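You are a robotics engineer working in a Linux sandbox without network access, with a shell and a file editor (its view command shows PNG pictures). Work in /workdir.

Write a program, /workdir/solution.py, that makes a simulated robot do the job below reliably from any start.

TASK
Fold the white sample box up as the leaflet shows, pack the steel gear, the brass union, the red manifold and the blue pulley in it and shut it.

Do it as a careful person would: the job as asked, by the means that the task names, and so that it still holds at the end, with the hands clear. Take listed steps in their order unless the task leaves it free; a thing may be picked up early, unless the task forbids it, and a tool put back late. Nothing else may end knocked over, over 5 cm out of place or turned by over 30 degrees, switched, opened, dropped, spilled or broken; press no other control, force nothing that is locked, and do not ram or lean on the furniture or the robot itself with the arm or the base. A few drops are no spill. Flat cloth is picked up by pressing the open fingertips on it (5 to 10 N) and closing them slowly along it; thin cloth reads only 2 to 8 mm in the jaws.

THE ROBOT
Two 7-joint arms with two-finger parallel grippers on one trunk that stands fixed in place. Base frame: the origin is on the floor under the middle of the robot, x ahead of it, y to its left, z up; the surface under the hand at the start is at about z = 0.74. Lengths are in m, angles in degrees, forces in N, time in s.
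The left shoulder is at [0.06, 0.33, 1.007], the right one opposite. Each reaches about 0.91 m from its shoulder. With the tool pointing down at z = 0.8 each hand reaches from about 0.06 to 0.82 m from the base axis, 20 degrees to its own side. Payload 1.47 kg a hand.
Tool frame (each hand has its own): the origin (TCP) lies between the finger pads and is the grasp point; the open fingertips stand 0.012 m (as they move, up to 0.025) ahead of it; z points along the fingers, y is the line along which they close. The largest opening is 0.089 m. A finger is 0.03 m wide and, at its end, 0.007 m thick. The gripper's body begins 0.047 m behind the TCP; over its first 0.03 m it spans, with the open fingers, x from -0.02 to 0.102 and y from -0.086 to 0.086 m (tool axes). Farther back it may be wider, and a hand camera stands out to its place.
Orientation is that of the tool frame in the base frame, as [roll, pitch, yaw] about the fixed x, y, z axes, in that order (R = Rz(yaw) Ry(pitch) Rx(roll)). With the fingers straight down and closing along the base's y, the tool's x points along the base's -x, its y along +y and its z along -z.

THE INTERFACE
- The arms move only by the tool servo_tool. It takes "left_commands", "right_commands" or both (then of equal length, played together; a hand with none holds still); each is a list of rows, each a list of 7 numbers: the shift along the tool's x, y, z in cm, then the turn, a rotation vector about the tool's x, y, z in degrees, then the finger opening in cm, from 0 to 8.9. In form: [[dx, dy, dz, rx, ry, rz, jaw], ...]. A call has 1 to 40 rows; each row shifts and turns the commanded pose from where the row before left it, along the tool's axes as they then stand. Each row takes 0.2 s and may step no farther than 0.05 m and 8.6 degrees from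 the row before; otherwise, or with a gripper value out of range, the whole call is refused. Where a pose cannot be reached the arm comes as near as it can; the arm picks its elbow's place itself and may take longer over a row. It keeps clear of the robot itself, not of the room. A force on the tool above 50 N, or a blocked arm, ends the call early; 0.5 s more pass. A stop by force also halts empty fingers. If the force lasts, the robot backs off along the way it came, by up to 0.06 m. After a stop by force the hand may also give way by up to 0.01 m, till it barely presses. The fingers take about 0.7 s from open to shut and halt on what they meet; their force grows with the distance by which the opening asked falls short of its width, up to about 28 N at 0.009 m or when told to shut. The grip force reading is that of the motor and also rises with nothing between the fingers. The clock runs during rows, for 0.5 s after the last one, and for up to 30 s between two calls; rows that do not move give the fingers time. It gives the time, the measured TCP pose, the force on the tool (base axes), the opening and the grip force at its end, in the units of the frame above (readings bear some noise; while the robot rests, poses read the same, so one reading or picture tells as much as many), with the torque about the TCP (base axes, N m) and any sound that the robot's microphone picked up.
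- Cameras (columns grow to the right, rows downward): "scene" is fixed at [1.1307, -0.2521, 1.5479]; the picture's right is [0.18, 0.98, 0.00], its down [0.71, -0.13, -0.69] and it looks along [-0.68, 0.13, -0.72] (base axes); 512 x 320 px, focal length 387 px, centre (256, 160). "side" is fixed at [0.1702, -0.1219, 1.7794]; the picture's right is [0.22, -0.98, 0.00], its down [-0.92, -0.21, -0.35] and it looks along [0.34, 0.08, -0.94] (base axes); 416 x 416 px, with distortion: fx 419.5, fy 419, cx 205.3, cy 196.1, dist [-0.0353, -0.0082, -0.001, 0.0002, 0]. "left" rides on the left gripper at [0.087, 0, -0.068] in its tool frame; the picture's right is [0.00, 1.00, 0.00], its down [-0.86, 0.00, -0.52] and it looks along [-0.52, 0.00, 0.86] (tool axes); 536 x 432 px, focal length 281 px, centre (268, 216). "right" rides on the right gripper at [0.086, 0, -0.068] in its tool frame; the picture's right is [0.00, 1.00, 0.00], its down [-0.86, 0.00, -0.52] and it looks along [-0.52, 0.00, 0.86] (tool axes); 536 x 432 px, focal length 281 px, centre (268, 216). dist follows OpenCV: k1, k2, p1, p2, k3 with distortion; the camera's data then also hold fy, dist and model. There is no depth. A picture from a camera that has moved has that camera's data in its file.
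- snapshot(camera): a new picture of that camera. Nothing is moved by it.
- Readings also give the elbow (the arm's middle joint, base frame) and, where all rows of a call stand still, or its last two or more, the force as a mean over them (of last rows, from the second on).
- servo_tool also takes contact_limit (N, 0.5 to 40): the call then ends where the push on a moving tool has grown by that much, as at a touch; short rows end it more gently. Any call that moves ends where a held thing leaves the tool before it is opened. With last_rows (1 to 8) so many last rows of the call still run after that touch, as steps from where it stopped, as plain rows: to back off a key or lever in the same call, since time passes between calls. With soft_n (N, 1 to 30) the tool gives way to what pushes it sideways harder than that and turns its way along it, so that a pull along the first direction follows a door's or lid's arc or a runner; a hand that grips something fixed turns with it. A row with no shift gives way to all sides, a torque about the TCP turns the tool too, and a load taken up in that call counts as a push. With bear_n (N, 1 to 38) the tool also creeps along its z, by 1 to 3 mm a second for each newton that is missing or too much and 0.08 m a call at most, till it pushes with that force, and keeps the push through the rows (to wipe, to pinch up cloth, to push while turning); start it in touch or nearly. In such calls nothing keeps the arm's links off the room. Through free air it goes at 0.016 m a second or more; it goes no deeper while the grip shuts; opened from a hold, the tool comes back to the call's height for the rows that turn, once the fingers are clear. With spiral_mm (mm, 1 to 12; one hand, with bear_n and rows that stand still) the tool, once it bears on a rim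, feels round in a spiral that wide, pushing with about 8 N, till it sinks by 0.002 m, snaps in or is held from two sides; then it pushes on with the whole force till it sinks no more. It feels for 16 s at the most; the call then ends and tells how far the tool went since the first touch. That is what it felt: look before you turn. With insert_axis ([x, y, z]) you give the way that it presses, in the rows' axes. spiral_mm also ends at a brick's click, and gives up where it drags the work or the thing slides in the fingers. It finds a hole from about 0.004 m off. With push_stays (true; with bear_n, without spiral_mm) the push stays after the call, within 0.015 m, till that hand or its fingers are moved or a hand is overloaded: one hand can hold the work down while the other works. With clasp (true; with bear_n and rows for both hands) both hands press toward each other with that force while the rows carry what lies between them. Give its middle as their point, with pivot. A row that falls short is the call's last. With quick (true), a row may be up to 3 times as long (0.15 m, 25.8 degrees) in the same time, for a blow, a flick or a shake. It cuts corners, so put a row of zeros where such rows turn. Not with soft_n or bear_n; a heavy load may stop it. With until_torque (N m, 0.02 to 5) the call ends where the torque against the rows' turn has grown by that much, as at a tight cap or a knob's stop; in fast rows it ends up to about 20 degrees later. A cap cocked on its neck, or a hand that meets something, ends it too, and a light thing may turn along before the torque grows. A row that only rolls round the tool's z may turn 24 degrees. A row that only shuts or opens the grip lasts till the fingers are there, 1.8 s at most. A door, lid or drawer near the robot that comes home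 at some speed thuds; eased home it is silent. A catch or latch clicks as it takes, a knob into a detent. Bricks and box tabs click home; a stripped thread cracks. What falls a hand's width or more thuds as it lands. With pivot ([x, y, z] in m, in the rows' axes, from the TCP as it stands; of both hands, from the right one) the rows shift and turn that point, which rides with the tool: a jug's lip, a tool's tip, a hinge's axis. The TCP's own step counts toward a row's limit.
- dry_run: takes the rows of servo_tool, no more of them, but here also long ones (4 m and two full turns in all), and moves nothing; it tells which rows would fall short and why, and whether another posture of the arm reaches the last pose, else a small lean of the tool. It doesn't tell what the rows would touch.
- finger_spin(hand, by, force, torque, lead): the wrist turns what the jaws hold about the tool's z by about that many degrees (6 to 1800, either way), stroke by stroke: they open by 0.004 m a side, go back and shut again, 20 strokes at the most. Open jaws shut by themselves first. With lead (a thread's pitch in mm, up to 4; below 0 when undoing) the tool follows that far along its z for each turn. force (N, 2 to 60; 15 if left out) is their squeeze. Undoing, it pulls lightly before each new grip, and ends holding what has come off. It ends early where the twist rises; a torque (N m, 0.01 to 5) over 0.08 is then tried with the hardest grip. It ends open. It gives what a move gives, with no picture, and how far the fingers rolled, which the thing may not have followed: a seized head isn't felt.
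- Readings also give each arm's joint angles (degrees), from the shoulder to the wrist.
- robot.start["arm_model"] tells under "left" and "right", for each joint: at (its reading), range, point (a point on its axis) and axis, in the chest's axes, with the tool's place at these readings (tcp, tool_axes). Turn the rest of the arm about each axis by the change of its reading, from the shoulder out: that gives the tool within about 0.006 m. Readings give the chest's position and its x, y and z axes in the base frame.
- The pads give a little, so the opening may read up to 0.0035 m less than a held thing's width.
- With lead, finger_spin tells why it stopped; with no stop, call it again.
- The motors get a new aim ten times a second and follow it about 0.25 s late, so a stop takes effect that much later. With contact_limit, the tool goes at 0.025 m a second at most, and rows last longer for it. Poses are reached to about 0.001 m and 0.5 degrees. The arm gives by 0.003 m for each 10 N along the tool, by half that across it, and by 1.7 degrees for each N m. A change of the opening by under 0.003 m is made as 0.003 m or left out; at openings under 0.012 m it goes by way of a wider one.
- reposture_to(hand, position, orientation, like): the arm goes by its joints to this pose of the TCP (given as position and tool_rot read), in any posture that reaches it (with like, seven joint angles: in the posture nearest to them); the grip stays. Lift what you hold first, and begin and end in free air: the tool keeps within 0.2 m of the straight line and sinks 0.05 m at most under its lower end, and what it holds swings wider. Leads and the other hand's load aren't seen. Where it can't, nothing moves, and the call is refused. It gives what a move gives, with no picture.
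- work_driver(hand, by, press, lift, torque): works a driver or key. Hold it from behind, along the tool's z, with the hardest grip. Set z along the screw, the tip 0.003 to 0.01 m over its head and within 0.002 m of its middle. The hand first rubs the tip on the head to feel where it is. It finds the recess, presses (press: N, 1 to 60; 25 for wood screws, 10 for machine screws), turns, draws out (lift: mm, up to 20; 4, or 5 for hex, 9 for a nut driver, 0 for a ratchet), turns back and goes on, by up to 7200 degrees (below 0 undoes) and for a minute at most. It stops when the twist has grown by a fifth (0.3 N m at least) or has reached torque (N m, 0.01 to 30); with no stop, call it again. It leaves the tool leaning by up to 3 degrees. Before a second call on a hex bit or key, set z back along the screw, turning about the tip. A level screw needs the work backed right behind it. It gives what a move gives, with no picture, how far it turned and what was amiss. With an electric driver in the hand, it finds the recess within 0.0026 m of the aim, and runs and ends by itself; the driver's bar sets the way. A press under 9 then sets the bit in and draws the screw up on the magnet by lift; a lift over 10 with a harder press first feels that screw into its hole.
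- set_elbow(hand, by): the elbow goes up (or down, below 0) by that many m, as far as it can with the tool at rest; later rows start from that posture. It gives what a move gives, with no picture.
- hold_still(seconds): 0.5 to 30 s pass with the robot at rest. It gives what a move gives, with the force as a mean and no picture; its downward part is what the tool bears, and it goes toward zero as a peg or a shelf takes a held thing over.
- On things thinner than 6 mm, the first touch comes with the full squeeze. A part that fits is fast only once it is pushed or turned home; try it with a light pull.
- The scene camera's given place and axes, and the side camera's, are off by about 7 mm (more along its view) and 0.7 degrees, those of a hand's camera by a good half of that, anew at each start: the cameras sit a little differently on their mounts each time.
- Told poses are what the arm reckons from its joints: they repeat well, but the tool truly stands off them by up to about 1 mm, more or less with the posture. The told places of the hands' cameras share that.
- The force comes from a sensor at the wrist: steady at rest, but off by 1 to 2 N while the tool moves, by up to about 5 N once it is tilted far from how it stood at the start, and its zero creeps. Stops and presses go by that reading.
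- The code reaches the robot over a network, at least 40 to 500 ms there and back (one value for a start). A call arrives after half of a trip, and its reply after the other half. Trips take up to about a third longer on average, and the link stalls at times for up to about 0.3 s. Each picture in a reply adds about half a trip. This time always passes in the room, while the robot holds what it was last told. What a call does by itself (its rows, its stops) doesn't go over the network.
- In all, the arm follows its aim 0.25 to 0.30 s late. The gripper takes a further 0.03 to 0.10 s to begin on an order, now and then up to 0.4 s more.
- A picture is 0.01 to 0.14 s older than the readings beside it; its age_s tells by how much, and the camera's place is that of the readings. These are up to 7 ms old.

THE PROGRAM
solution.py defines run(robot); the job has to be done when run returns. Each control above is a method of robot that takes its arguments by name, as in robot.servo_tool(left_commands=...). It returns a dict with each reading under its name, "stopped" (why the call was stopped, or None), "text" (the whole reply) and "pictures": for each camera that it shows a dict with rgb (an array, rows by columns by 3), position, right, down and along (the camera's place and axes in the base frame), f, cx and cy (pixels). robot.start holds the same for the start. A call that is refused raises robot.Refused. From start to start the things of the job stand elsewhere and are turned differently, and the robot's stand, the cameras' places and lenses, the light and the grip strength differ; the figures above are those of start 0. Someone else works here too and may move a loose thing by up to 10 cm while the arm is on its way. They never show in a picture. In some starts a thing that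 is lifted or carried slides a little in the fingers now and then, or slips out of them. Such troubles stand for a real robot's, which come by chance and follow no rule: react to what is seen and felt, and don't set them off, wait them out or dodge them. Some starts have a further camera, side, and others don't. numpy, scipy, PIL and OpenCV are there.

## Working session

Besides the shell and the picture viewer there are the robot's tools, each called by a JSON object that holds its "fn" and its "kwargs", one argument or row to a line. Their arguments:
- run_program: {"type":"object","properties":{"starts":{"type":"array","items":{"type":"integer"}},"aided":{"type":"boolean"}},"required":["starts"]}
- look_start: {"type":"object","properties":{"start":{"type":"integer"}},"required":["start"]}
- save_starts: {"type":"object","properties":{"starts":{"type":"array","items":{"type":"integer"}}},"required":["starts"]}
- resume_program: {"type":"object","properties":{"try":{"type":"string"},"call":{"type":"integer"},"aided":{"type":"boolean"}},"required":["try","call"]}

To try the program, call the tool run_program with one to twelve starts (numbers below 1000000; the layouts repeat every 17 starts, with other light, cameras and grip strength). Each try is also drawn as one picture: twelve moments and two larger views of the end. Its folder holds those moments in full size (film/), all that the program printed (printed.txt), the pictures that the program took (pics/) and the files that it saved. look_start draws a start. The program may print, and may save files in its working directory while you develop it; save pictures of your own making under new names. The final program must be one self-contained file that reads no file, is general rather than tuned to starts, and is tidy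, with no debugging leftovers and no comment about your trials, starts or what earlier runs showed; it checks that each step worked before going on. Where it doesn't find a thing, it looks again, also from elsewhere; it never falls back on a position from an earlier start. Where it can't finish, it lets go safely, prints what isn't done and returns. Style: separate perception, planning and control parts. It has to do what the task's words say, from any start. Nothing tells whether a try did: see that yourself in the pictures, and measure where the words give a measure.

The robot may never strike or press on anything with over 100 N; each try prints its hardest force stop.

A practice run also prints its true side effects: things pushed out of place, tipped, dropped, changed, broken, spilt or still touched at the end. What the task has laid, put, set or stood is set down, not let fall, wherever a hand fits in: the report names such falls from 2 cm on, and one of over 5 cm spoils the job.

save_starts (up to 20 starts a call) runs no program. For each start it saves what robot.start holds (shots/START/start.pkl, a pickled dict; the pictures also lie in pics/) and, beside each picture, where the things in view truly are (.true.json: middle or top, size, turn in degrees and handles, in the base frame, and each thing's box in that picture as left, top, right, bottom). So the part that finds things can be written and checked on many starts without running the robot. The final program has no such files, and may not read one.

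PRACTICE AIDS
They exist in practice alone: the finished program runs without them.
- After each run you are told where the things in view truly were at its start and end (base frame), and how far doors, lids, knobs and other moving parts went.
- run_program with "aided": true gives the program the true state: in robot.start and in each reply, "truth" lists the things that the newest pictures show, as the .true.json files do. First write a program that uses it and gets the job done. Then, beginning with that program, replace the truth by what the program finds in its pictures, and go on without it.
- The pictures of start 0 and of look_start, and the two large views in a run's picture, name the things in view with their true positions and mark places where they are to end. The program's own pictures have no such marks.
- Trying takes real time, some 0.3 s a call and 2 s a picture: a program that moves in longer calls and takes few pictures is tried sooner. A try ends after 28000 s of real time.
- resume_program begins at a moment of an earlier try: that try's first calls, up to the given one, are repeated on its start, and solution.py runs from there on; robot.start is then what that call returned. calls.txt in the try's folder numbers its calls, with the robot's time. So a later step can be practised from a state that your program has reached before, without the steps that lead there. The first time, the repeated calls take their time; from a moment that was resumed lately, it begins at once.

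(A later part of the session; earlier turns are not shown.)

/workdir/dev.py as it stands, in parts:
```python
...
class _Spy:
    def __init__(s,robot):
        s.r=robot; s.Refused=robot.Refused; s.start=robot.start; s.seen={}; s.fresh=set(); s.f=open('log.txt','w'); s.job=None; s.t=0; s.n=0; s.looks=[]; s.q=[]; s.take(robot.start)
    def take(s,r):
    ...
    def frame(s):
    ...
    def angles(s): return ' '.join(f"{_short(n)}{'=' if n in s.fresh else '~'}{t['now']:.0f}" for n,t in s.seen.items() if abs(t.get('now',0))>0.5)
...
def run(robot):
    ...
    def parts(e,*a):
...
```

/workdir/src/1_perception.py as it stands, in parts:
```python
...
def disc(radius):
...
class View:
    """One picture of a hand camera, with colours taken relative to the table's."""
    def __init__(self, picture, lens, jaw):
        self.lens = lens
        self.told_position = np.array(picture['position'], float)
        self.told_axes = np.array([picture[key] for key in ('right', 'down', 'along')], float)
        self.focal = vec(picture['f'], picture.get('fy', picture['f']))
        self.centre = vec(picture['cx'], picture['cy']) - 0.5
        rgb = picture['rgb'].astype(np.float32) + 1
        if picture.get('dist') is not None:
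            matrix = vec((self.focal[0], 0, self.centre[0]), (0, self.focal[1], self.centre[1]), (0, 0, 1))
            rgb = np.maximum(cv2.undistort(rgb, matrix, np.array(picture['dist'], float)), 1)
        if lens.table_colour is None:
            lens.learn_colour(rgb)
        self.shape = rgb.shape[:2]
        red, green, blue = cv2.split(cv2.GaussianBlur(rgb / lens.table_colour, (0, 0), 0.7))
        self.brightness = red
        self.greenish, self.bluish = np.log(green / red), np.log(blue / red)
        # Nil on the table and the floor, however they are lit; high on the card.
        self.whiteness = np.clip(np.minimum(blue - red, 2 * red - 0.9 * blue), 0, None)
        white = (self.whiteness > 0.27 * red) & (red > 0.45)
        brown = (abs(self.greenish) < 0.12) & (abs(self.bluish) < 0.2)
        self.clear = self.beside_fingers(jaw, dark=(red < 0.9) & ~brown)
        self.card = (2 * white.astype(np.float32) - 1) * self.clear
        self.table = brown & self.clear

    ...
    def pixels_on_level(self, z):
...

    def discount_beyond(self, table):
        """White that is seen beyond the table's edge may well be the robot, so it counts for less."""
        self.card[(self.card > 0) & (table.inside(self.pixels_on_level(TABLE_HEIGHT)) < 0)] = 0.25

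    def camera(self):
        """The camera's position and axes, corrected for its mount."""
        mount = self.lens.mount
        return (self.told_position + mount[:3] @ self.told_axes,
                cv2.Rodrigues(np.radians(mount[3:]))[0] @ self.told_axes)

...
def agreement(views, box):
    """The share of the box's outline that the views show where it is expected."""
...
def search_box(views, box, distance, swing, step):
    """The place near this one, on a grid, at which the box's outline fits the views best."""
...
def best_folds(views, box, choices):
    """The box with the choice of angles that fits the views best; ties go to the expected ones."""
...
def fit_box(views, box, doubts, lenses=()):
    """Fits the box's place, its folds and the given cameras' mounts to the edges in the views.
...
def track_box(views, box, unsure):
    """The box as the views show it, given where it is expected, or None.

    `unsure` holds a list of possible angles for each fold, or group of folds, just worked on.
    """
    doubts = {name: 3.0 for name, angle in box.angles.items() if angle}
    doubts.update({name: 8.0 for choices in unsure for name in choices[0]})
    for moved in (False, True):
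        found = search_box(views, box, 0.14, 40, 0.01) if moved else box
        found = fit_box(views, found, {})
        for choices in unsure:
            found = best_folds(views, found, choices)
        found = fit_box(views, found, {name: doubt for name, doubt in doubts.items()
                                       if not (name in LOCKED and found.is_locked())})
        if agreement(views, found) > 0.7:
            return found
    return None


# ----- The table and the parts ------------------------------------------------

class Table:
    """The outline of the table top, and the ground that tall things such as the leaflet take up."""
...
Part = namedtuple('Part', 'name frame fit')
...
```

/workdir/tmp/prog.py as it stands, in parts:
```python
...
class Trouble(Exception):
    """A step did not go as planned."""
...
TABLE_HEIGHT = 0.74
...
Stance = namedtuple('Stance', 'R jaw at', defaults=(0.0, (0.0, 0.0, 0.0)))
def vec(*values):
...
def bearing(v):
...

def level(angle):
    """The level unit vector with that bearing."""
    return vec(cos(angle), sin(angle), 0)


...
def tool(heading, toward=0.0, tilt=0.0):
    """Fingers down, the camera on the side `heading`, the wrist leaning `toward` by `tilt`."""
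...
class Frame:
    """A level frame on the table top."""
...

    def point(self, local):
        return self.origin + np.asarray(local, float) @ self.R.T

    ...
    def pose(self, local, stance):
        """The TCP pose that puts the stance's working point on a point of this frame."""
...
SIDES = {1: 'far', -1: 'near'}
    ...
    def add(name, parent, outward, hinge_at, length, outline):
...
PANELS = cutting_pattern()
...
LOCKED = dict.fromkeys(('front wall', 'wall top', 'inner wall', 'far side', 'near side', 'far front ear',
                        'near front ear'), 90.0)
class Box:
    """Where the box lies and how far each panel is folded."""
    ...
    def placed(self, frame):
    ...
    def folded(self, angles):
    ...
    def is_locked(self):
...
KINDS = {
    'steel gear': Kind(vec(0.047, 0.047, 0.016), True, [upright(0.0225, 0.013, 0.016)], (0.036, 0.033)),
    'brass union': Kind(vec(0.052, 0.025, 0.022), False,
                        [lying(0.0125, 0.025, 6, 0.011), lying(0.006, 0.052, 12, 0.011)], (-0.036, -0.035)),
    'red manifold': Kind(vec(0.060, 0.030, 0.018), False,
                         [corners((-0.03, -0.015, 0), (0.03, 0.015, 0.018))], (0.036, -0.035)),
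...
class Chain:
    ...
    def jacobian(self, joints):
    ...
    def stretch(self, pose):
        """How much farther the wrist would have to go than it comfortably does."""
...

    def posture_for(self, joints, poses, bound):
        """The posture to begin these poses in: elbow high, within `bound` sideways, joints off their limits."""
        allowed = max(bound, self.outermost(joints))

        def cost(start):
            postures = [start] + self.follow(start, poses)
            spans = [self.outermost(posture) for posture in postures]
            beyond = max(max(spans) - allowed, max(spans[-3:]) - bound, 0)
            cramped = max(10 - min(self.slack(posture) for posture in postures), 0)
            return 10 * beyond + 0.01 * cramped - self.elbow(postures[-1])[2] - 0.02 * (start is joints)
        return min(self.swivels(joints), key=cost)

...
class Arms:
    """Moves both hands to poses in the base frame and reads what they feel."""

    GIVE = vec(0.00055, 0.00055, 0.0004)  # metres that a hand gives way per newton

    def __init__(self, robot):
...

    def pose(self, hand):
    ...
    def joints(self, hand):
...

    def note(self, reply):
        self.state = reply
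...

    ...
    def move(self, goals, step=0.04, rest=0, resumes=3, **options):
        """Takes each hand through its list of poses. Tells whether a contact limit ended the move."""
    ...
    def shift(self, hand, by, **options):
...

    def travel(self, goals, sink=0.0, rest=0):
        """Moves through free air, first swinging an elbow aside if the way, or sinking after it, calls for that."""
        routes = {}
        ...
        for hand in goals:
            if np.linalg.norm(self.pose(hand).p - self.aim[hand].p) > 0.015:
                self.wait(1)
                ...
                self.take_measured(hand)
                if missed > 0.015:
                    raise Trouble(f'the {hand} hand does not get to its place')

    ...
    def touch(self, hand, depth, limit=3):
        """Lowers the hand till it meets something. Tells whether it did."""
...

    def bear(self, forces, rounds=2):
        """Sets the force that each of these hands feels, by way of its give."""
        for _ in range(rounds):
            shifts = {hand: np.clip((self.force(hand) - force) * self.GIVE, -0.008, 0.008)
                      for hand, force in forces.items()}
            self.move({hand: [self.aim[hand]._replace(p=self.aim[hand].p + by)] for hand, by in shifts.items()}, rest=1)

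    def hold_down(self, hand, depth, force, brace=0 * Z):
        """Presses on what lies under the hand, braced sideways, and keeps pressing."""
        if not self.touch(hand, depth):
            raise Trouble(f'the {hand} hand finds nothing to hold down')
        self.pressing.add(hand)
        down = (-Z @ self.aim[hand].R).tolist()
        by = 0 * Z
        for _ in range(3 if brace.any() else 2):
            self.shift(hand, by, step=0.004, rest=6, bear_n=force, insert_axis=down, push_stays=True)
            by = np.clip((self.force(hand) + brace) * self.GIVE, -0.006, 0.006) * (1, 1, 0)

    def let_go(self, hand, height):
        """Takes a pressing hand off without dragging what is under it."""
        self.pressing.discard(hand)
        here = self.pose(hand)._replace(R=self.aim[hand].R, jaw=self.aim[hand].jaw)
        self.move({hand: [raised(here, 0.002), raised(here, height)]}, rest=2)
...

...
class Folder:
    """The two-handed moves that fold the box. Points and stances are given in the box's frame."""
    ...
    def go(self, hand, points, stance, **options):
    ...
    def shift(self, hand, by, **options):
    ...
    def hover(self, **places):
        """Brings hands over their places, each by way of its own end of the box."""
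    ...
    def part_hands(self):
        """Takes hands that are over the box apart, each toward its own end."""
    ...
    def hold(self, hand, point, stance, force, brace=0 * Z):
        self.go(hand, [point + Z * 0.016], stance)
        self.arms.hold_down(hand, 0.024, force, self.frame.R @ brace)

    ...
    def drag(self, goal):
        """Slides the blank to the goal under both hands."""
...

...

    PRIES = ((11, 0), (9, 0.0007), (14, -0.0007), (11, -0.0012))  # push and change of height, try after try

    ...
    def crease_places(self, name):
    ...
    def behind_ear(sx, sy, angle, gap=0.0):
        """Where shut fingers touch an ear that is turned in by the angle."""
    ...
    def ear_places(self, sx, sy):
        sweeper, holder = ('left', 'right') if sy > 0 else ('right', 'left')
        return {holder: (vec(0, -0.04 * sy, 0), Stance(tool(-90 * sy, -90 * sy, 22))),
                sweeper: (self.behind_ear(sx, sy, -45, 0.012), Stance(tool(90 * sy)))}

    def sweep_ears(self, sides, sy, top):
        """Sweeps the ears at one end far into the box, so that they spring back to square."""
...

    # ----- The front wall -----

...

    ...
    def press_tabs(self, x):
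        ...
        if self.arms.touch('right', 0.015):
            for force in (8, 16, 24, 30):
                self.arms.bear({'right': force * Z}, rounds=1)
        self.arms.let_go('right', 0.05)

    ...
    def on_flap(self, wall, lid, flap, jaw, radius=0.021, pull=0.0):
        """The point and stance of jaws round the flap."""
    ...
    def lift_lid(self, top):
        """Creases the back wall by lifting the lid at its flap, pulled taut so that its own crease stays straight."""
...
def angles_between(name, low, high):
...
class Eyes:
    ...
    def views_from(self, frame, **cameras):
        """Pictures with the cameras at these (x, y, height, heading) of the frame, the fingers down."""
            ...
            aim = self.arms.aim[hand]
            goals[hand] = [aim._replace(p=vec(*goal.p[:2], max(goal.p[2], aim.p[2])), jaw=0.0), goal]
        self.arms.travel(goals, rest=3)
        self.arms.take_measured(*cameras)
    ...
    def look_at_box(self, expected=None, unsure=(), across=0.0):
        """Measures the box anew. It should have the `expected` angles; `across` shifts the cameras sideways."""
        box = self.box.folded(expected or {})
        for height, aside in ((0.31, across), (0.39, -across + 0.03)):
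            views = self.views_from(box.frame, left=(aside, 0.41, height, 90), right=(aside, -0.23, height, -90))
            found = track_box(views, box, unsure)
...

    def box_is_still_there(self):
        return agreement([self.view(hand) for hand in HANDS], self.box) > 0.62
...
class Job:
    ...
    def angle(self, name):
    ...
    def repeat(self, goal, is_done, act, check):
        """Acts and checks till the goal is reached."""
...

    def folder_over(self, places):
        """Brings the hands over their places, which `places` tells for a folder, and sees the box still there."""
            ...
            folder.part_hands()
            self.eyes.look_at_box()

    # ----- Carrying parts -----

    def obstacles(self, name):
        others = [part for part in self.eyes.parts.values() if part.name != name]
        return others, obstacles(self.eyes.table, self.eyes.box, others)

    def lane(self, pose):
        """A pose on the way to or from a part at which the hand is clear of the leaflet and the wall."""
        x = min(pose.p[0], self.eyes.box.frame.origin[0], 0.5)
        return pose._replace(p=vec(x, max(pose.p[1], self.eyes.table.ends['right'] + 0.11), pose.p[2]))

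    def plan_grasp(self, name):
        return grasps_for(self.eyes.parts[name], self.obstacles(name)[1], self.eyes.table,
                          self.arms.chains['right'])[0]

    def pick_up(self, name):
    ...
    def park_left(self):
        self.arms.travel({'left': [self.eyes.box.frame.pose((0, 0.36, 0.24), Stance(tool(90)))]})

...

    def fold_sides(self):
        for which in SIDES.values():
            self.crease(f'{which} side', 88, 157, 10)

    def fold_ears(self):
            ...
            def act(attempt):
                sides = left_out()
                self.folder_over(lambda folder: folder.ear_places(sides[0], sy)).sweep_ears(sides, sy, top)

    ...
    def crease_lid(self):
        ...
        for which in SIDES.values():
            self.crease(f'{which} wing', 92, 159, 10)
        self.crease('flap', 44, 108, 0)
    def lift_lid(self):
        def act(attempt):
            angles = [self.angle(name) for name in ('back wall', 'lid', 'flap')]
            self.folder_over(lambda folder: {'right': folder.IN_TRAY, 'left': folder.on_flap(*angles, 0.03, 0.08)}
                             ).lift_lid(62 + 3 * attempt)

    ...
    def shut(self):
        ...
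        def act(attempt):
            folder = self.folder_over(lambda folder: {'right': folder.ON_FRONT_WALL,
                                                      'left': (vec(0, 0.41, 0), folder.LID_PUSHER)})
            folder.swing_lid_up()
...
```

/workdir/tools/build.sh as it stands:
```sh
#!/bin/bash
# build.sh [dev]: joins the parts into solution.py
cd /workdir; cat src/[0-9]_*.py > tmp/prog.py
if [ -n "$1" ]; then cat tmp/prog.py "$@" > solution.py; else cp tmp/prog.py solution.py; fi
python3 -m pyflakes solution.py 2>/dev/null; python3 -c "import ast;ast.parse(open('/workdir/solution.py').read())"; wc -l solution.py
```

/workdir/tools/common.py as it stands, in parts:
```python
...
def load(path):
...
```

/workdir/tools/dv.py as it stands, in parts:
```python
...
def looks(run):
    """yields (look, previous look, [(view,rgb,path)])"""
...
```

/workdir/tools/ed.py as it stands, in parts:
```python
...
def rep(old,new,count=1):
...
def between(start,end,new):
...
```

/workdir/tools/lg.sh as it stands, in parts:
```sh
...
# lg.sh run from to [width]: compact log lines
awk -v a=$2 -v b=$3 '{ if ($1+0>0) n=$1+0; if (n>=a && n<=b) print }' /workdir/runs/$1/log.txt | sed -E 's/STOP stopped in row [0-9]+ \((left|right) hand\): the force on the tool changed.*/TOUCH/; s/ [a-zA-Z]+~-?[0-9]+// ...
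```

View /workdir/tmp/m.png

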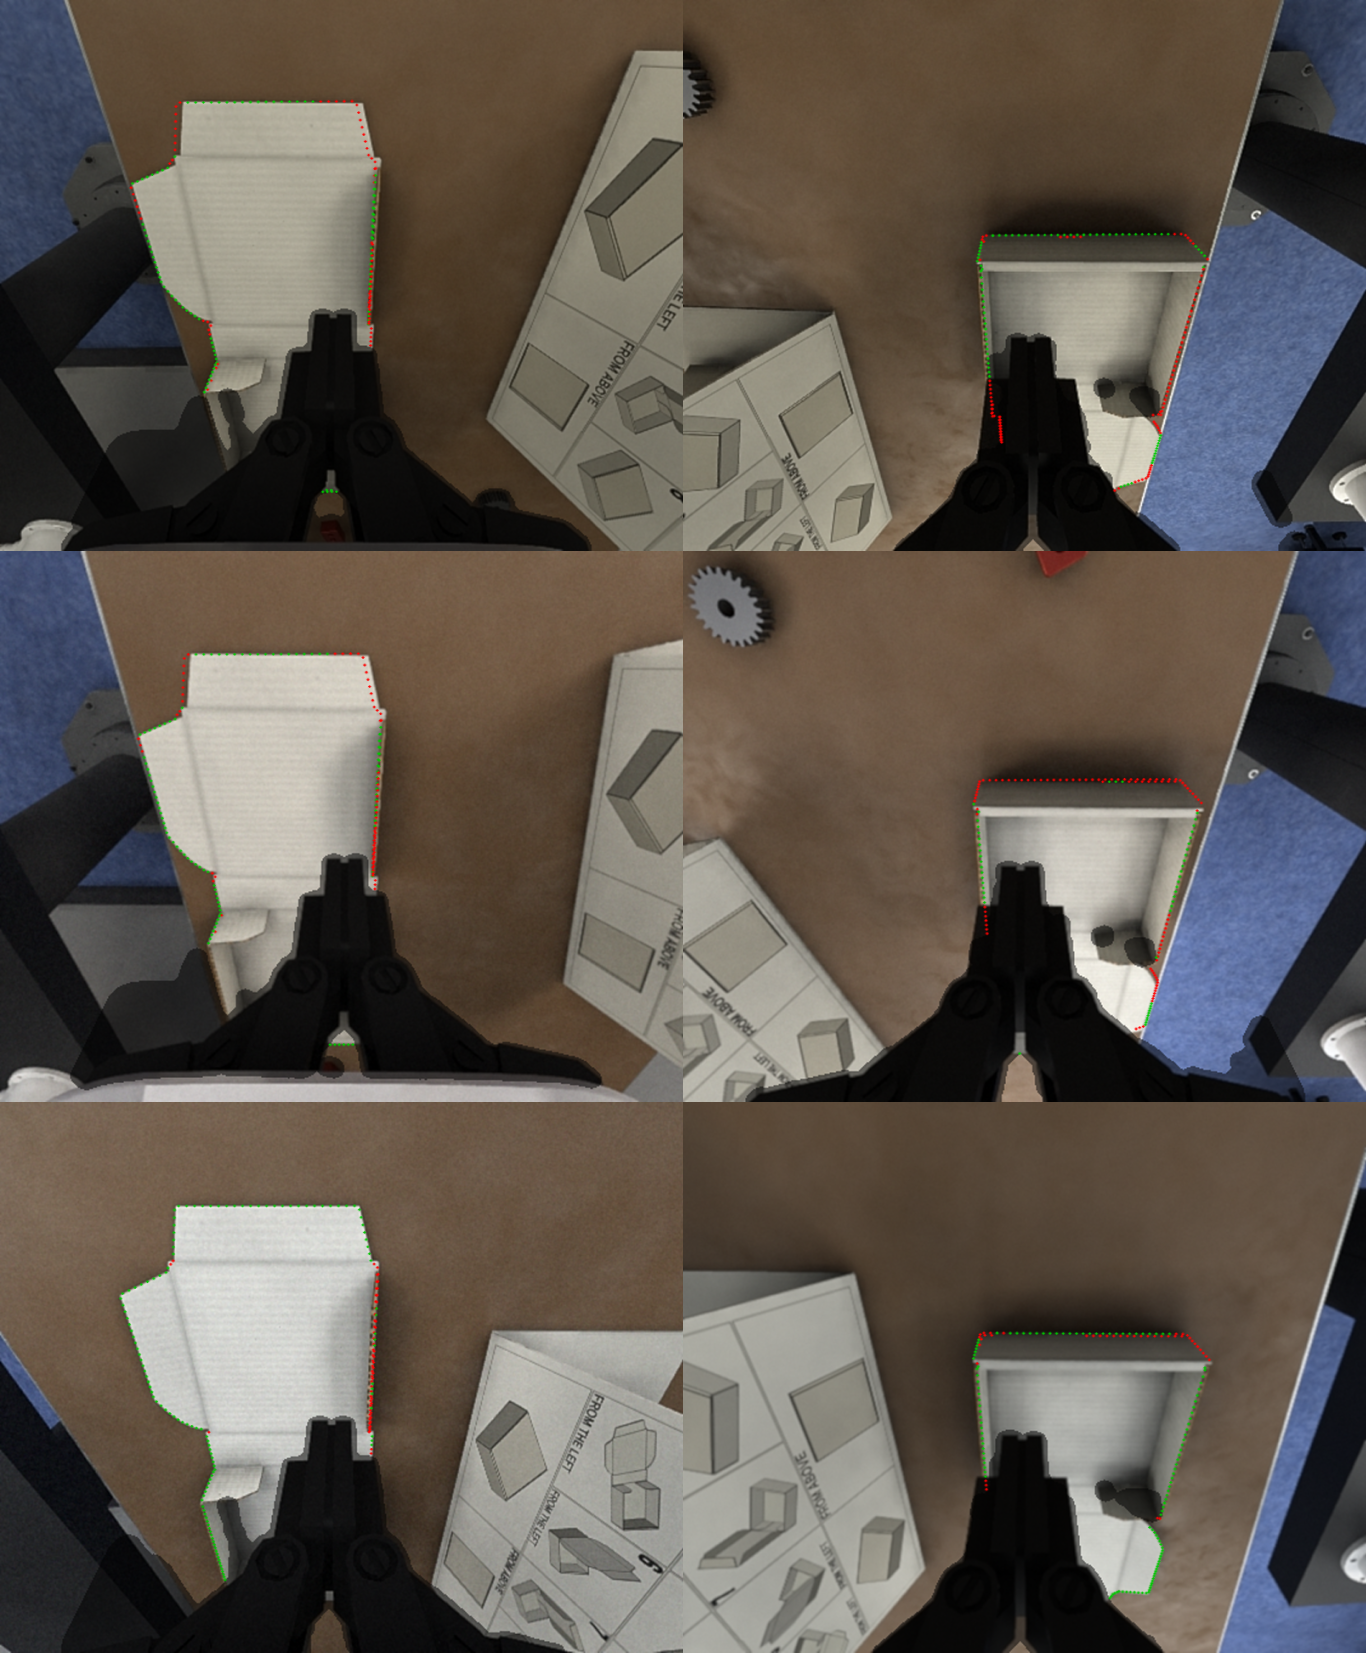

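```bash
cd /workdir; cp -r src old/src_043; cat > tmp/e.py <<'EOF'
from ed import *
# perception: thin lines
rep("""        self.whiteness = np.clip(np.minimum(blue - red, 2 * red - 0.9 * blue), 0, None)
        white = (self.whiteness > 0.27 * red) & (red > 0.45)
""","""        whiteness = np.clip(np.minimum(blue - red, 2 * red - 0.9 * blue), 0, None)
        # The table's edge shows as a thin white line, which is rubbed out.
        self.whiteness = cv2.morphologyEx(whiteness, cv2.MORPH_OPEN, disc(2))
        white = (self.whiteness > 0.27 * red) & (red > 0.45)
""")
EOF
tools/py tmp/e.py; tools/build.sh dev.py; time tools/py tools/evl.py '04[23]_*' | grep -v "near front ear': (90"
```

```text
1846 solution.py
042_start13 16 d 1.9 ag 0.84 {'lid': (3, -2)}
042_start13 18 d 2.2 ag 0.87 {'lid': (4, -1)}
042_start13 23 d 0.7 ag 0.76 {}
042_start17 14 d 0.3 ag 0.90 {'back wall': (13, 18), 'lid': (8, -1)}
042_start8 8 d 0.4 ag 0.98 {'wall top': (69, 56), 'inner wall': (32, 48)}
042_start8 9 d 0.6 ag 0.98 {'wall top': (70, 56), 'inner wall': (32, 48)}
042_start8 10 d 0.6 ag 0.97 {'wall top': (70, 56), 'inner wall': (32, 48)}
042_start8 11 d 0.2 ag 0.97 {'wall top': (70, 56), 'inner wall': (32, 48)}
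042_start9 11 d 1.2 ag 0.79 {}
042_start9 12 d 1.2 ag 0.76 {}
042_start9 21 d 0.3 ag 0.80 {}
043_start0 13 d 1.5 ag 0.74 {}
043_start0 14 d 1.2 ag 0.77 {}
043_start0 15 d 1.6 ag 0.80 {}
043_start0 16 d 0.8 ag 0.77 {}
043_start0 17 d 1.0 ag 0.78 {}
043_start1 10 d 0.6 ag 0.74 {}
043_start1 11 d 0.1 ag 0.78 {}
043_start1 12 d 0.7 ag 0.75 {}
043_start10 6 d 2.5 ag 0.95 {'near front ear': (84, 3)}
043_start10 7 d 1.7 ag 0.93 {'near back ear': (84, 2)}
043_start11 13 d 2.8 ag 0.78 {}
043_start3 13 d 1.4 ag 0.73 {}
043_start3 15 d 1.6 ag 0.75 {}
043_start3 17 d 2.0 ag 0.77 {}
043_start5 8 d 1.3 ag 0.93 {'near front ear': (84, -2)}
043_start5 9 d 0.2 ag 0.97 {'near back ear': (84, -4)}
043_start7 19 d 5.4 ag 0.93 {}
043_start8 5 d 0.6 ag 0.93 {'near front ear': (75, 88)}
257 looks; d mean 1.05
far front ear n54 -0.5±3.8; far back ear n35 0.4±1.3; far side n35 0.2±0.3; near back ear n39 0.5±19.0; near front ear n58 -0.7±36.6; near side n39 0.1±0.7; far wing n13 0.0±0.3; near wing n49 -4.4±3.1; flap n6 0.9±2.4; back wall n11 -0.7±2.0; lid n11 0.5±3.6; wall top n15 3.4±7.2; inner wall n15 -8.5±7.8; front wall n15 0.5±1.2; 
real	1m44.441s
user	3m14.240s
sys	0m2.834s
```

```bash
cd /workdir; cat > tmp/e.py <<'EOF'
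from ed import *
rep("""        whiteness = np.clip(np.minimum(blue - red, 2 * red - 0.9 * blue), 0, None)
        # The table's edge shows as a thin white line, which is rubbed out.
        self.whiteness = cv2.morphologyEx(whiteness, cv2.MORPH_OPEN, disc(2))
""","""        self.whiteness = np.clip(np.minimum(blue - red, 2 * red - 0.9 * blue), 0, None)
""")
between("    def discount_beyond(self, table):","    def camera(self):",'''    def discount_beyond(self, table):
        """White beyond the table may well be the robot, and a thin white line along its edge is the table's own."""
        inside = table.inside(self.pixels_on_level(TABLE_HEIGHT))
        self.card[(self.card > 0) & (inside < 0)] = 0.25
        self.whiteness = np.where(abs(inside) < 0.012, cv2.morphologyEx(self.whiteness, cv2.MORPH_OPEN, disc(2)),
                                  self.whiteness)

''')
between("    for moved in (False, True):\n        found = search_box","\n\n# ----- The table and","""    best, best_share = None, 0.66
    for moved in (False, True):
        found = search_box(views, box, 0.14, 40, 0.01) if moved else box
        found = fit_box(views, found, {})
        for choices in unsure:
            found = best_folds(views, found, choices)
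        found = fit_box(views, found, {name: doubt for name, doubt in doubts.items()
                                       if not (name in LOCKED and found.is_locked())})
        share = agreement(views, found)
        if share > best_share:
            best, best_share = found, share
        if best_share > 0.85:
            break
    return best
""")
EOF
tools/py tmp/e.py; tools/build.sh dev.py; time tools/py tools/evl.py '04[23]_*' | grep -v "near front ear': (90"
```

```text
1851 solution.py
042_start13 23 d 0.6 ag 0.76 {}
042_start8 8 d 0.4 ag 0.99 {'wall top': (70, 56), 'inner wall': (32, 48)}
042_start8 9 d 0.6 ag 0.98 {'wall top': (70, 56), 'inner wall': (32, 48)}
042_start8 10 d 0.6 ag 0.97 {'wall top': (70, 56), 'inner wall': (32, 48)}
042_start8 11 d 0.1 ag 0.97 {'wall top': (70, 56), 'inner wall': (32, 48)}
042_start9 11 d 1.2 ag 0.77 {}
043_start10 6 d 2.5 ag 0.97 {'near front ear': (84, 3)}
043_start10 7 d 1.7 ag 0.94 {'near back ear': (84, 2)}
043_start11 13 d 2.8 ag 0.78 {}
043_start15 10 d 0.8 ag 0.80 {}
043_start2 10 d 0.7 ag 0.78 {}
043_start3 13 d 1.4 ag 0.72 {}
043_start3 15 d 1.7 ag 0.73 {}
043_start3 17 d 2.0 ag 0.78 {}
043_start5 8 d 1.3 ag 0.95 {'near front ear': (84, -2)}
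043_start5 9 d 0.2 ag 0.98 {'near back ear': (84, -4)}
043_start7 18 d 1.3 ag 0.78 {}
043_start7 19 d 5.4 ag 0.93 {}
043_start8 5 d 0.6 ag 0.95 {'near front ear': (75, 88)}
257 looks; d mean 1.05
far side n35 0.2±0.3; far front ear n54 -0.5±3.8; far back ear n35 0.4±1.7; near front ear n58 -0.7±36.5; near back ear n39 0.4±19.1; near side n39 0.3±0.8; far wing n13 0.2±0.3; near wing n49 -3.8±3.1; flap n6 1.0±2.3; back wall n11 0.2±0.7; lid n11 -1.6±1.6; wall top n15 3.7±7.2; front wall n15 0.6±1.1; inner wall n15 -8.5±7.8; 
real	1m45.115s
user	3m16.549s
sys	0m2.631s
```

```bash
cd /workdir; grep -h "press_tabs" runs/043_start4/log.txt runs/043_start2/log.txt runs/043_start15/log.txt | sed -E 's/ [a-zA-Z]+~-?[0-9]+//g' | cut -c1-190 | grep -v "touch<"; cat > tmp/e.py <<'EOF'
from ed import *
rep('''def level(angle):''','''def limited(v, most):
    """The vector, shortened to that length if it is longer."""
    return v * min(1, most / (np.linalg.norm(v) + 1e-12))


def level(angle):''')
rep('''    def posture_for(self, joints, poses, bound):''','''    def within_reach(self, pose):
        """The pose, drawn back toward the shoulder as far as need be."""
        back = level(bearing(self.shoulder - pose.p))
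        poses = (pose._replace(p=pose.p + back * distance) for distance in np.arange(0, 0.5, 0.01))
        return next((nearer for nearer in poses if self.stretch(nearer) < 0), pose)

    def give(self, joints):
        """The matrix that turns a force on the hand into how far the hand gives way."""
        levers = self.jacobian(joints)[0][:3]
        return 0.00108 * levers @ levers.T + 0.00023 * np.eye(3)

    def posture_for(self, joints, poses, bound):''')
rep('''    GIVE = vec(0.00055, 0.00055, 0.0004)  # metres that a hand gives way per newton
''','''    MOST_GIVE = 0.031  # an arm that is held much farther from its aim counts as blocked
''')
rep('''    def note(self, reply):''','''    def give(self, hand, force):
        return self.chains[hand].give(self.joints(hand)) @ force

    def note(self, reply):''')
between('''    def bear(self, forces''','''    def let_go(''','''    def bear(self, forces, rounds=2):
        """Sets the force that each of these hands feels, by way of its give."""
        for _ in range(rounds):
            shifts = {hand: limited(self.give(hand, self.force(hand) - force), 0.009) for hand, force in forces.items()}
            self.move({hand: [self.aim[hand]._replace(p=self.aim[hand].p + by)] for hand, by in shifts.items()}, rest=1)

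    def hold_down(self, hand, depth, force):
        """Presses on what lies under the hand till it feels that force, and keeps pressing."""
        if not self.touch(hand, depth):
            raise Trouble(f'the {hand} hand finds nothing to hold down')
        self.pressing.add(hand)
        give = np.linalg.norm(self.give(hand, force))
        way, force = self.give(hand, force) / give, force * min(1, self.MOST_GIVE / give)
        error = 0 * Z
        for _ in range(2):
            self.shift(hand, limited(self.give(hand, error), 0.004), step=0.004, rest=6, push_stays=True,
                       bear_n=float(force @ way), insert_axis=(-way @ self.aim[hand].R).tolist())
            error = self.force(hand) - force
            if np.linalg.norm(error) < 2:
                break

''')
rep('''        self.go(hand, [point + Z * 0.016], stance)
        self.arms.hold_down(hand, 0.024, force, self.frame.R @ brace)''','''        """Holds the box down, braced sideways against the push that the other hand will give it."""
        self.go(hand, [point + Z * 0.016], stance)
        self.arms.hold_down(hand, 0.024, Z * force - self.frame.R @ brace)''')
rep("def travel(self, goals, sink=0.0, rest=0):","def travel(self, goals, sink=0.0, rest=0, leeway=0.015):")
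rep("""            if np.linalg.norm(self.pose(hand).p - self.aim[hand].p) > 0.015:""","""            if np.linalg.norm(self.pose(hand).p - self.aim[hand].p) > leeway:""")
rep("                if missed > 0.015:","                if missed > leeway:")
rep("""            goals[hand] = [aim._replace(p=vec(*goal.p[:2], max(goal.p[2], aim.p[2])), jaw=0.0), goal]
        self.arms.travel(goals, rest=3)""","""            over = aim._replace(p=vec(*goal.p[:2], max(goal.p[2], aim.p[2])), jaw=0.0)
            goals[hand] = [self.arms.chains[hand].within_reach(pose) for pose in (over, goal)]
        self.arms.travel(goals, rest=3, leeway=0.1)""")
rep("""        self.arms.travel({'left': [self.eyes.box.frame.pose((0, 0.36, 0.24), Stance(tool(90)))]})""",
"""        pose = self.eyes.box.frame.pose((0, 0.36, 0.24), Stance(tool(90)))
        self.arms.travel({'left': [self.arms.chains['left'].within_reach(pose)]}, leeway=0.1)""")
rep("PRIES = ((11, 0), (9, 0.0007), (14, -0.0007), (11, -0.0012))","PRIES = ((11.5, 0), (14, -0.0007), (9, 0.0007), (12, -0.0012))")
between('''        box = self.box.folded(expected or {})''','''    def box_is_still_there''','''        box, found = self.box.folded(expected or {}), None
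        for height, aside in ((0.31, across), (0.33, across), (0.39, 0.03 - across)):
            views = self.views_from(box.frame, left=(aside, 0.41, height, 90), right=(aside, -0.23, height, -90))
            found = track_box(views, box, unsure) or found
            if found and (not unsure or found.frame.is_near(box.frame, 0.015, 4)):
                break
            box = box.placed((found or box).frame)
        if not found:
            raise Trouble('the box is not to be made out')
        self.box = found

''')
rep('''        """Measures the box anew. It should have the `expected` angles; `across` shifts the cameras sideways."""''',
'''        """Measures the box anew. It should have the `expected` angles; `across` shifts the cameras sideways.

        Folds are only trusted from the planned viewpoints, so a box that has moved is looked at again.
        """''')
rep('''    def point(self, local):''','''    def is_near(self, other, distance, angle):
        return np.linalg.norm(self.origin - other.origin) < distance and abs(self.yaw - other.yaw) < angle

    def point(self, local):''')
between('''    def folder_over(self, places):''','''    # ----- Carrying parts''','''    def folder_over(self, places, at_spot=True):
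        """Brings the hands over their places, which `places` tells for a folder, and sees the box still there."""
        for has_looked_again in (False, True):
            if at_spot:
                self.slide_to_spot(0.035, 10)
            folder = Folder(self.arms, self.eyes.box, self.eyes.table)
            folder.hover(**places(folder))
            if has_looked_again or self.eyes.box_is_still_there():
                return folder
            folder.part_hands()
            self.eyes.look_at_box()

    def slide_to_spot(self, distance, angle):
        self.repeat('sliding the box', lambda: self.eyes.box.frame.is_near(self.spot, distance, angle),
                    lambda attempt: self.folder_over(lambda folder: folder.DRAG, at_spot=False).drag(self.spot),
                    self.eyes.look_at_box)

''')
between('''        eyes.look_at_box()

        def is_there():''','''    def fold_sides''','''        eyes.look_at_box()
        self.slide_to_spot(0.008, 3)

    def crease(self, name, least, top, seconds):
        """Folds a panel over to `top`, from where it springs back to `least` or a little more."""
        ears = [ear for ear in PANELS if PANELS[ear].parent == name and 'ear' in ear]

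        def act(attempt):
            self.folder_over(lambda folder: folder.crease_places(name)).crease(name, top, seconds, attempt)

        def check():
            unsure = [angles_between(name, 0, 130)] + [angles_between(ear, -60, 30) for ear in ears]
            self.eyes.look_at_box({name: least + 6, **dict.fromkeys(ears, -35)}, unsure, -0.06 * PANELS[name].outward[0])

        self.repeat(f'folding the {name}', lambda: self.angle(name) >= least, act, check)

''')
rep("self.crease(f'{which} side', 88, 157, 10)","self.crease(f'{which} side', 86, 156, 10)")
rep("self.crease(f'{which} wing', 92, 159, 10)","self.crease(f'{which} wing', 91, 159, 10)")
rep("""folder.ear_places(sides[0], sy)).sweep_ears(sides, sy, top)""","""folder.ear_places(sides[0], sy)).sweep_ears(sides, sy, top, attempt)""")
rep("""            self.folder_over(lambda folder: {'right': folder.IN_TRAY, 'left': folder.on_flap(*angles, 0.03, 0.08)}
                             ).lift_lid(62 + 3 * attempt)""","""            folder = self.folder_over(lambda folder: {'right': folder.IN_TRAY,
                                                      'left': folder.on_flap(*angles, 0.03, 0.08)}, angles[0] < 3)
            folder.lift_lid(62 + 3 * attempt)""")
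rep("""'left': (vec(0, 0.41, 0), folder.LID_PUSHER)})""","""'left': (vec(0, 0.41, 0), folder.LID_PUSHER)}, at_spot=False)""")
rep("Stance(tool(-90 * sy, -90 * sy, 22))),","Stance(tool(-90 * sy, -90 * sy, 22), 0.05)),")
between('''    def sweep_ears(self''','''    # ----- The front wall''','''    def ease_side(self, hand, sx, sy):
        """Presses a side outward from within. The ears of one that leans in catch on the flat walls."""
        inside, outside = (vec(sx * x, sy * 0.055, 0.036) for x in (0.06, 0.092))
        stance = Stance(tool(90 * sy))
        self.arms.travel({hand: self.poses([inside + Z * 0.06], stance)}, sink=0.06)
        self.go(hand, [inside, outside, inside, inside + Z * 0.06], stance, step=0.012)

    def sweep_ears(self, sides, sy, top, attempt):
        """Sweeps the ears at one end far into the box, so that they spring back to square."""
        (holder, held), (sweeper, (_, stance)) = self.ear_places(sides[0], sy).items()
        self.hold(holder, *held, 28)
        for sx in sides:
            if attempt or self.box.angles[f'{SIDES[sx]} side'] > 95.5:
                self.ease_side(sweeper, sx, sy)
            start = self.behind_ear(sx, sy, -48, 0.012)
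            self.arms.travel({sweeper: self.poses([start + Z * 0.08], stance)}, sink=0.08)
            self.go(sweeper, [start], stance)
            if self.go(sweeper, [self.behind_ear(sx, sy, a) for a in range(-45, 46, 15)], stance, contact_limit=7):
                self.go(sweeper, [start], stance)
                raise Trouble('an ear catches on the wall')
            self.go(sweeper, [self.behind_ear(sx, sy, a) for a in (*range(60, top, 15), top)], stance, step=0.01, rest=1)
            self.go(sweeper, [self.behind_ear(sx, sy, a) for a in range(top, top - 86, -17)], stance, step=0.01)
            self.shift(sweeper, Z * 0.08)
        self.arms.let_go(holder, self.HOVER)
        self.part_hands()

''')
EOF
tools/py tmp/e.py; tools/build.sh dev.py; sed -n 148,153p runs/043_start5/calls.txt | cut -c1-150
```

```text
178 391 press_tabs<lock_front  |r [0.9 -85.7 62.0] F[-0.3 0.6 -0.1] w0 o139 s64 | 483 45 1.0 fBE=84 fS=90 NBE=84 NS=90 FW=90 fFE=90 IW=100 WT=79 NFE=90 
180 394 bear<press_tabs  |r [0.2 -85.6 54.3] F[-2.0 0.3 3.6] w0 o140 s64 | 483 45 1.0 fBE=84 fS=90 NBE=84 NS=90 FW=90 fFE=90 IW=98 WT=81 NFE=90 
181 395 bear<press_tabs  |r [0.7 -83.6 52.6] F[-2.1 0.3 9.3] w0 o141 s64 | 483 45 1.0 fBE=84 fS=90 NBE=84 NS=90 FW=90 fFE=90 IW=97 WT=82 NFE=90 
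182 396 bear<press_tabs  |r [-0.6 -82.2 46.4] F[-0.1 3.1 7.2] w0 o143 s63 | 483 45 1.0 fBE=84 fS=90 NBE=84 NS=90 FW=90 fFE=90 IW=91 WT=88 NFE=90 
183 397 bear<press_tabs  |r [-0.7 -81.2 45.9] F[-8.4 -2.1 23.1] w0 o144 s63 | 483 45 1.0 fBE=84 fS=90 NBE=84 NS=90 FW=90 fFE=90 IW=90 WT=89 NFE=90 
184 399 let_go<press_tabs  |r [-0.5 -81.8 96.0] F[0.0 0.4 -0.3] w0 o133 s66 | 483 45 1.0 fBE=84 fS=90 NBE=84 NS=90 FW=89 fFE=90 IW=90 WT=89 NFE=90 
207 406 press_tabs<lock_front  |r [-0.8 -85.6 61.9] F[0.4 0.3 -0.1] w0 o164 s64 | 513 -2 -2.0 NBE=85 NS=90 NFE=90 fBE=82 FW=90 WT=79 IW=100 fFE=90 fS=90 
209 409 bear<press_tabs  |r [-1.8 -85.4 53.9] F[-2.8 -1.2 4.9] w0 o167 s63 | 513 -2 -2.0 NBE=85 NS=90 NFE=90 fBE=82 FW=90 WT=82 IW=97 fFE=90 fS=90 
210 410 bear<press_tabs  |r [-1.8 -85.4 52.7] F[-2.6 -0.3 9.3] w0 o167 s63 | 513 -2 -2.0 NBE=85 NS=90 NFE=90 fBE=82 FW=90 WT=82 IW=97 fFE=90 fS=90 
211 411 bear<press_tabs  |r [-1.7 -84.2 50.4] F[0.1 1.1 12.2] w0 o168 s63 | 513 -2 -2.0 NBE=85 NS=90 NFE=90 fBE=82 FW=90 WT=88 IW=91 fFE=90 fS=90 
212 412 bear<press_tabs  |r [-3.6 -81.8 46.1] F[-7.3 0.0 21.0] w0 o170 s63 | 513 -2 -2.0 NBE=85 NS=90 NFE=90 fBE=82 FW=90 WT=90 IW=90 fFE=90 fS=90 
213 413 let_go<press_tabs  |r [-3.0 -82.1 96.0] F[0.5 0.4 -0.2] w0 o151 s65 | 513 -2 -2.0 NBE=85 NS=90 NFE=90 fBE=82 FW=89 WT=90 IW=90 fFE=90 fS=90 
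214 393 press_tabs<lock_front  |r [-2.1 -86.7 61.7] F[0.1 0.2 -0.3] w0 o74 s51 | 422 58 -13.0 IW=101 WT=78 fS=90 FW=90 fBE=82 fFE=90 NS=90 NBE=84 NFE=90 
216 395 bear<press_tabs  |r [-2.0 -86.8 54.4] F[-0.6 -1.3 4.8] w0 o75 s50 | 422 58 -13.0 IW=97 WT=82 fS=90 FW=90 fBE=82 fFE=90 NS=90 NBE=84 NFE=90 
217 396 bear<press_tabs  |r [-1.8 -85.8 53.5] F[-2.7 -1.7 11.4] w0 o76 s50 | 422 58 -13.0 IW=96 WT=83 fS=90 FW=90 fBE=82 fFE=90 NS=90 NBE=84 NFE=90 
218 397 bear<press_tabs  |r [-1.8 -85.7 52.0] F[-2.1 -2.8 16.9] w0 o76 s50 | 422 58 -13.0 IW=86 WT=93 fS=90 FW=90 fBE=82 fFE=90 NS=90 NBE=84 NFE=90 
219 398 bear<press_tabs  |r [-1.7 -85.8 51.5] F[-2.2 -2.1 23.4] w0 o76 s50 | 422 58 -13.0 IW=85 WT=94 fS=90 FW=90 fBE=82 fFE=90 NS=90 NBE=84 NFE=90 
220 400 let_go<press_tabs  |r [-1.5 -86.1 101.6] F[0.3 0.2 -0.6] w0 o67 s53 | 422 58 -13.0 IW=85 WT=94 fS=90 FW=90 fBE=82 fFE=90 NS=90 NBE=84 NFE=90 
1892 solution.py
148 333.3 s servo_tool
149 333.5 s snapshot
150 333.8 s snapshot
151 336.6 s servo_tool
152 338.6 s servo_tool
153 338.8 s snapshot
```

```bash
cd /workdir; cat > tmp/e.py <<'EOF'
from ed import *
rep("""            for force in (8, 16, 24, 30):
                self.arms.bear({'right': force * Z}, rounds=1)
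""","""            for force in (8, 12, 16, 22, 28):
                if self.arms.clicks < 2:
                    self.arms.bear({'right': force * Z}, rounds=1)
""")
s=open('/workdir/dev.py').read()
s=s.replace("s.start=robot.start;","s.start=_prepare(robot) if '_prepare' in globals() else robot.start;")
open('/workdir/dev.py','w').write(s)
EOF
tools/py tmp/e.py; cat > dev_resume.py <<'EOF'


def _prepare(robot):
    st=_pickle.load(open('/workdir/shots/%s/start.pkl'%_RUN.split('start')[1],'rb')); return {**st,**robot.start}
def _restore(job,k):
    """Eyes as they were after look k of the run."""
    import glob,json
    d=_pickle.load(open(f'/workdir/runs/{_RUN}/dev.pkl','rb')); e=job.eyes; L0,L=d['looks'][0],d['looks'][k]
    for h,(m,c) in L['lens'].items(): e.lenses[h].mount=m; e.lenses[h].table_colour=c
    pics=sorted((p for p in glob.glob(f'/workdir/runs/{_RUN}/pics/*.png') if '/000_' not in p),key=lambda p:int(p.split('/')[-1].split('_')[0])); V=[]
    for (n,h,jaw),p in zip(L0['views'],pics):
        c=json.load(open(p[:-4]+'.json')); c['rgb']=cv2.imread(p)[...,::-1].copy(); V.append(View(c,e.lenses[h],jaw))
    e.table=Table(V,Box(Frame(*L0['frame']))); e.box=Box(Frame(*L['frame']),L['angles']); job.spot=e.box.frame
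    job.arms.bounds={h:abs(v)+0.005 for h,v in e.table.ends.items()}
    for n in KINDS:
        t=L['truth'].get(n)
        if t: e.parts[n]=Part(n,Frame(*t['centre'][:2],t['yaw']),0.5)
    if e.box.is_locked(): job.arms.clicks=2
    job.robot.seen={**L['truth'],**job.robot.seen}
EOF
cat > tmp/r.py <<'EOF'
_RUN='043_start5'
def _dev(job):
    _restore(job,7); print(job.eyes.box.angles)
    job.eyes.box.angles['near side']=94   # see the catch first
    for step in (job.fold_ears,job.lock_front,job.crease_lid): step()
EOF
tools/build.sh dev.py dev_resume.py tmp/r.py; tools/py -c "
from dv import *
for k,(L,p,v) in enumerate(looks('043_start5')): print(k,L['n'],end='; ')"
```

```text
1917 solution.py
0 11; 1 15; 2 31; 3 46; 4 77; 5 107; 6 129; 7 150; 8 173; 9 196; 10 249; 11 292; 12 335; 13 378; 14 421; 
```

{"fn": "resume_program", "kwargs": {
  "try": "043_start5",
  "call": 150,
  "aided": true
}}

```text
start 5: the program ran to its end; ended at 468 s after 72 calls; force stops 0; side effects: none; picture: runs/044_start5/film.png
truly, at the start (base frame, m): white sample box middle [0.559, 0.054, 0.741], turned -26.0 degrees; steel gear middle [0.712, -0.144, 0.748], turned 33.0 degrees; white sample box inside top [0.559, 0.056, 0.743], turned -26.0 degrees; brass union middle [0.513, -0.237, 0.751], turned 50.0 degrees; red manifold middle [0.594, -0.3, 0.749], turned 147.0 degrees; blue pulley middle [0.405, -0.247, 0.749], turned 106.0 degrees; white sample box left side middle [0.453, 0.105, 0.741], turned to 0.0 degrees (shut 90.0, open 0.0); white sample box left front ear middle [0.4, -0.005, 0.741], turned to 0.0 degrees (shut 90.0, open 0.0); white sample box left back ear middle [0.507, 0.215, 0.741], turned to 0.0 degrees (shut 90.0, open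 0.0); white sample box front wall middle [0.505, -0.056, 0.741], turned to 0.0 degrees (shut 90.0, open 0.0); white sample box back wall middle [0.612, 0.164, 0.741], turned to 0.0 degrees (shut 90.0, open 0.0); white sample box wall top middle [0.493, -0.082, 0.741], turned to 0.0 degrees (shut 90.0, open 0.0); white sample box inner wall middle [0.48, -0.107, 0.741], turned to 0.0 degrees (shut 90.0, open 0.0); white sample box right side middle [0.664, 0.003, 0.741], turned to 0.0 degrees (shut 90.0, open 0.0); white sample box left lid wing middle [0.569, 0.319, 0.741], turned to 0.0 degrees (shut 90.0, open 0.0); white sample box right front ear middle [0.61, -0.107, 0.741], turned to -0.0 degrees (shut 90.0, open 0.0)
truly, at the end (base frame, m): white sample box middle [0.472, 0.042, 0.742], turned -2.0 degrees; steel gear middle [0.712, -0.144, 0.748], turned 33.0 degrees; white sample box inside top [0.472, 0.044, 0.743], turned -2.0 degrees; brass union middle [0.513, -0.237, 0.751], turned 50.0 degrees; red manifold middle [0.594, -0.3, 0.749], turned 147.0 degrees; blue pulley middle [0.405, -0.247, 0.749], turned 106.0 degrees; white sample box lid middle [0.48, 0.281, 0.741], turned to 0.0 degrees (shut 90.0, open 0.0); white sample box left lid wing middle [0.373, 0.288, 0.742], turned to 0.0 degrees (shut 90.0, open 0.0); white sample box right front ear middle [0.533, -0.055, 0.769], turned to 87.2 degrees (shut 90.0, open 0.0); white sample box left front ear middle [0.406, -0.051, 0.768], turned to 86.9 degrees (shut 90.0, open 0.0); white sample box wall top middle [0.468, -0.109, 0.742], turned to 0.3 degrees (shut 90.0, open 0.0); white sample box front wall middle [0.468, -0.08, 0.742], turned to 0.0 degrees (shut 90.0, open 0.0); white sample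 box inner wall middle [0.467, -0.137, 0.742], turned to 0.1 degrees (shut 90.0, open 0.0); white sample box lid flap middle [0.484, 0.394, 0.742], turned to 0.0 degrees (shut 90.0, open 0.0); white sample box left back ear middle [0.412, 0.14, 0.768], turned to 84.2 degrees (shut 90.0, open 0.0); white sample box back wall middle [0.476, 0.164, 0.741], turned to -0.0 degrees (shut 90.0, open 0.0)
truly, parts that move: white sample box left side turns from 90 (shut) to 0 (open) degrees: 0 at the start, 0 to 161.9 on the way, 88.2 at the end; white sample box left front ear turns from 90 (shut) to 0 (open) degrees: 0 at the start, -78.9 to 164.5 on the way, 86.9 at the end; white sample box left back ear turns from 90 (shut) to 0 (open) degrees: 0 at the start, -78.9 to 160.8 on the way, 84.2 at the end; white sample box front wall turns from 90 (shut) to 0 (open) degrees: 0 at the start, 0 to 0 on the way, 0 at the end; white sample box back wall turns from 90 (shut) to 0 (open) degrees: 0 at the start, 0 to 0.1 on the way, -0 at the end; white sample box wall top turns from 90 (shut) to 0 (open) degrees: 0 at the start, 0 to 0.3 on the way, 0.3 at the end; white sample box inner wall turns from 90 (shut) to 0 (open) degrees: 0 at the start, 0 to 0.1 on the way, 0.1 at the end; white sample box right side turns from 90 (shut) to 0 (open) degrees: 0 at the start, 0 to 158.1 on the way, 86.5 at the end
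{'bottom': 0.0, 'front wall': 0.0, 'wall top': 0.0, 'inner wall': 0.0, 'back wall': 0.0, 'lid': 0.0, 'flap': 0.0, 'far side': np.float64(94.25749057480348), 'far wing': 0.0, 'far back ear': np.float64(-38.256858791429686), 'far front ear': np.float64(-39.52465909504566), 'near side': np.float64(97.41417970460999), 'near wing': 0.0, 'near back ear': np.float64(-44.18690945695409), 'near front ear': np.float64(-47.099592866525725)}
turning the front ears in: an ear catches on the wall
rs.values()])
                          ^^^^^^^^^^^^^^^^^^^^^^^^^^^^^^^^^^^^^^^^^^^^^^^^^^^^^^^^
  File "solution.py", line 1859, in wrapped
    try: return old(self,*a,**k)
                ~~~^^^^^^^^^^^^^
  File "solution.py", line 1535, in look_at_box
    views = self.views_from(box.frame, left=(aside, 0.41, height, 90), right=(aside, -0.23, height, -90))
  File "solution.py", line 1494, in views_from
    self.arms.travel(goals, rest=3, leeway=0.1)
    ~~~~~~~~~~~~~~~~^^^^^^^^^^^^^^^^^^^^^^^^^^^
  File "solution.py", line 1030, in travel
    self.move(routes, step=0.02 if self.carrying else 0.04, rest=rest)
    ~~~~~~~~~^^^^^^^^^^^^^^^^^^^^^^^^^^^^^^^^^^^^^^^^^^^^^^^^^^^^^^^^^
  File "solution.py", line 1008, in move
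    raise Trouble(stop)
<run_path>.Trouble: stopped in row 3 (right hand): the arm was blocked (forearm on something outside); the commanded pose is now the measured one

t 468 calls 72 real 201 NS~88 NFE=87 NBE=84 fS~86 fFE=87 fBE~83
```

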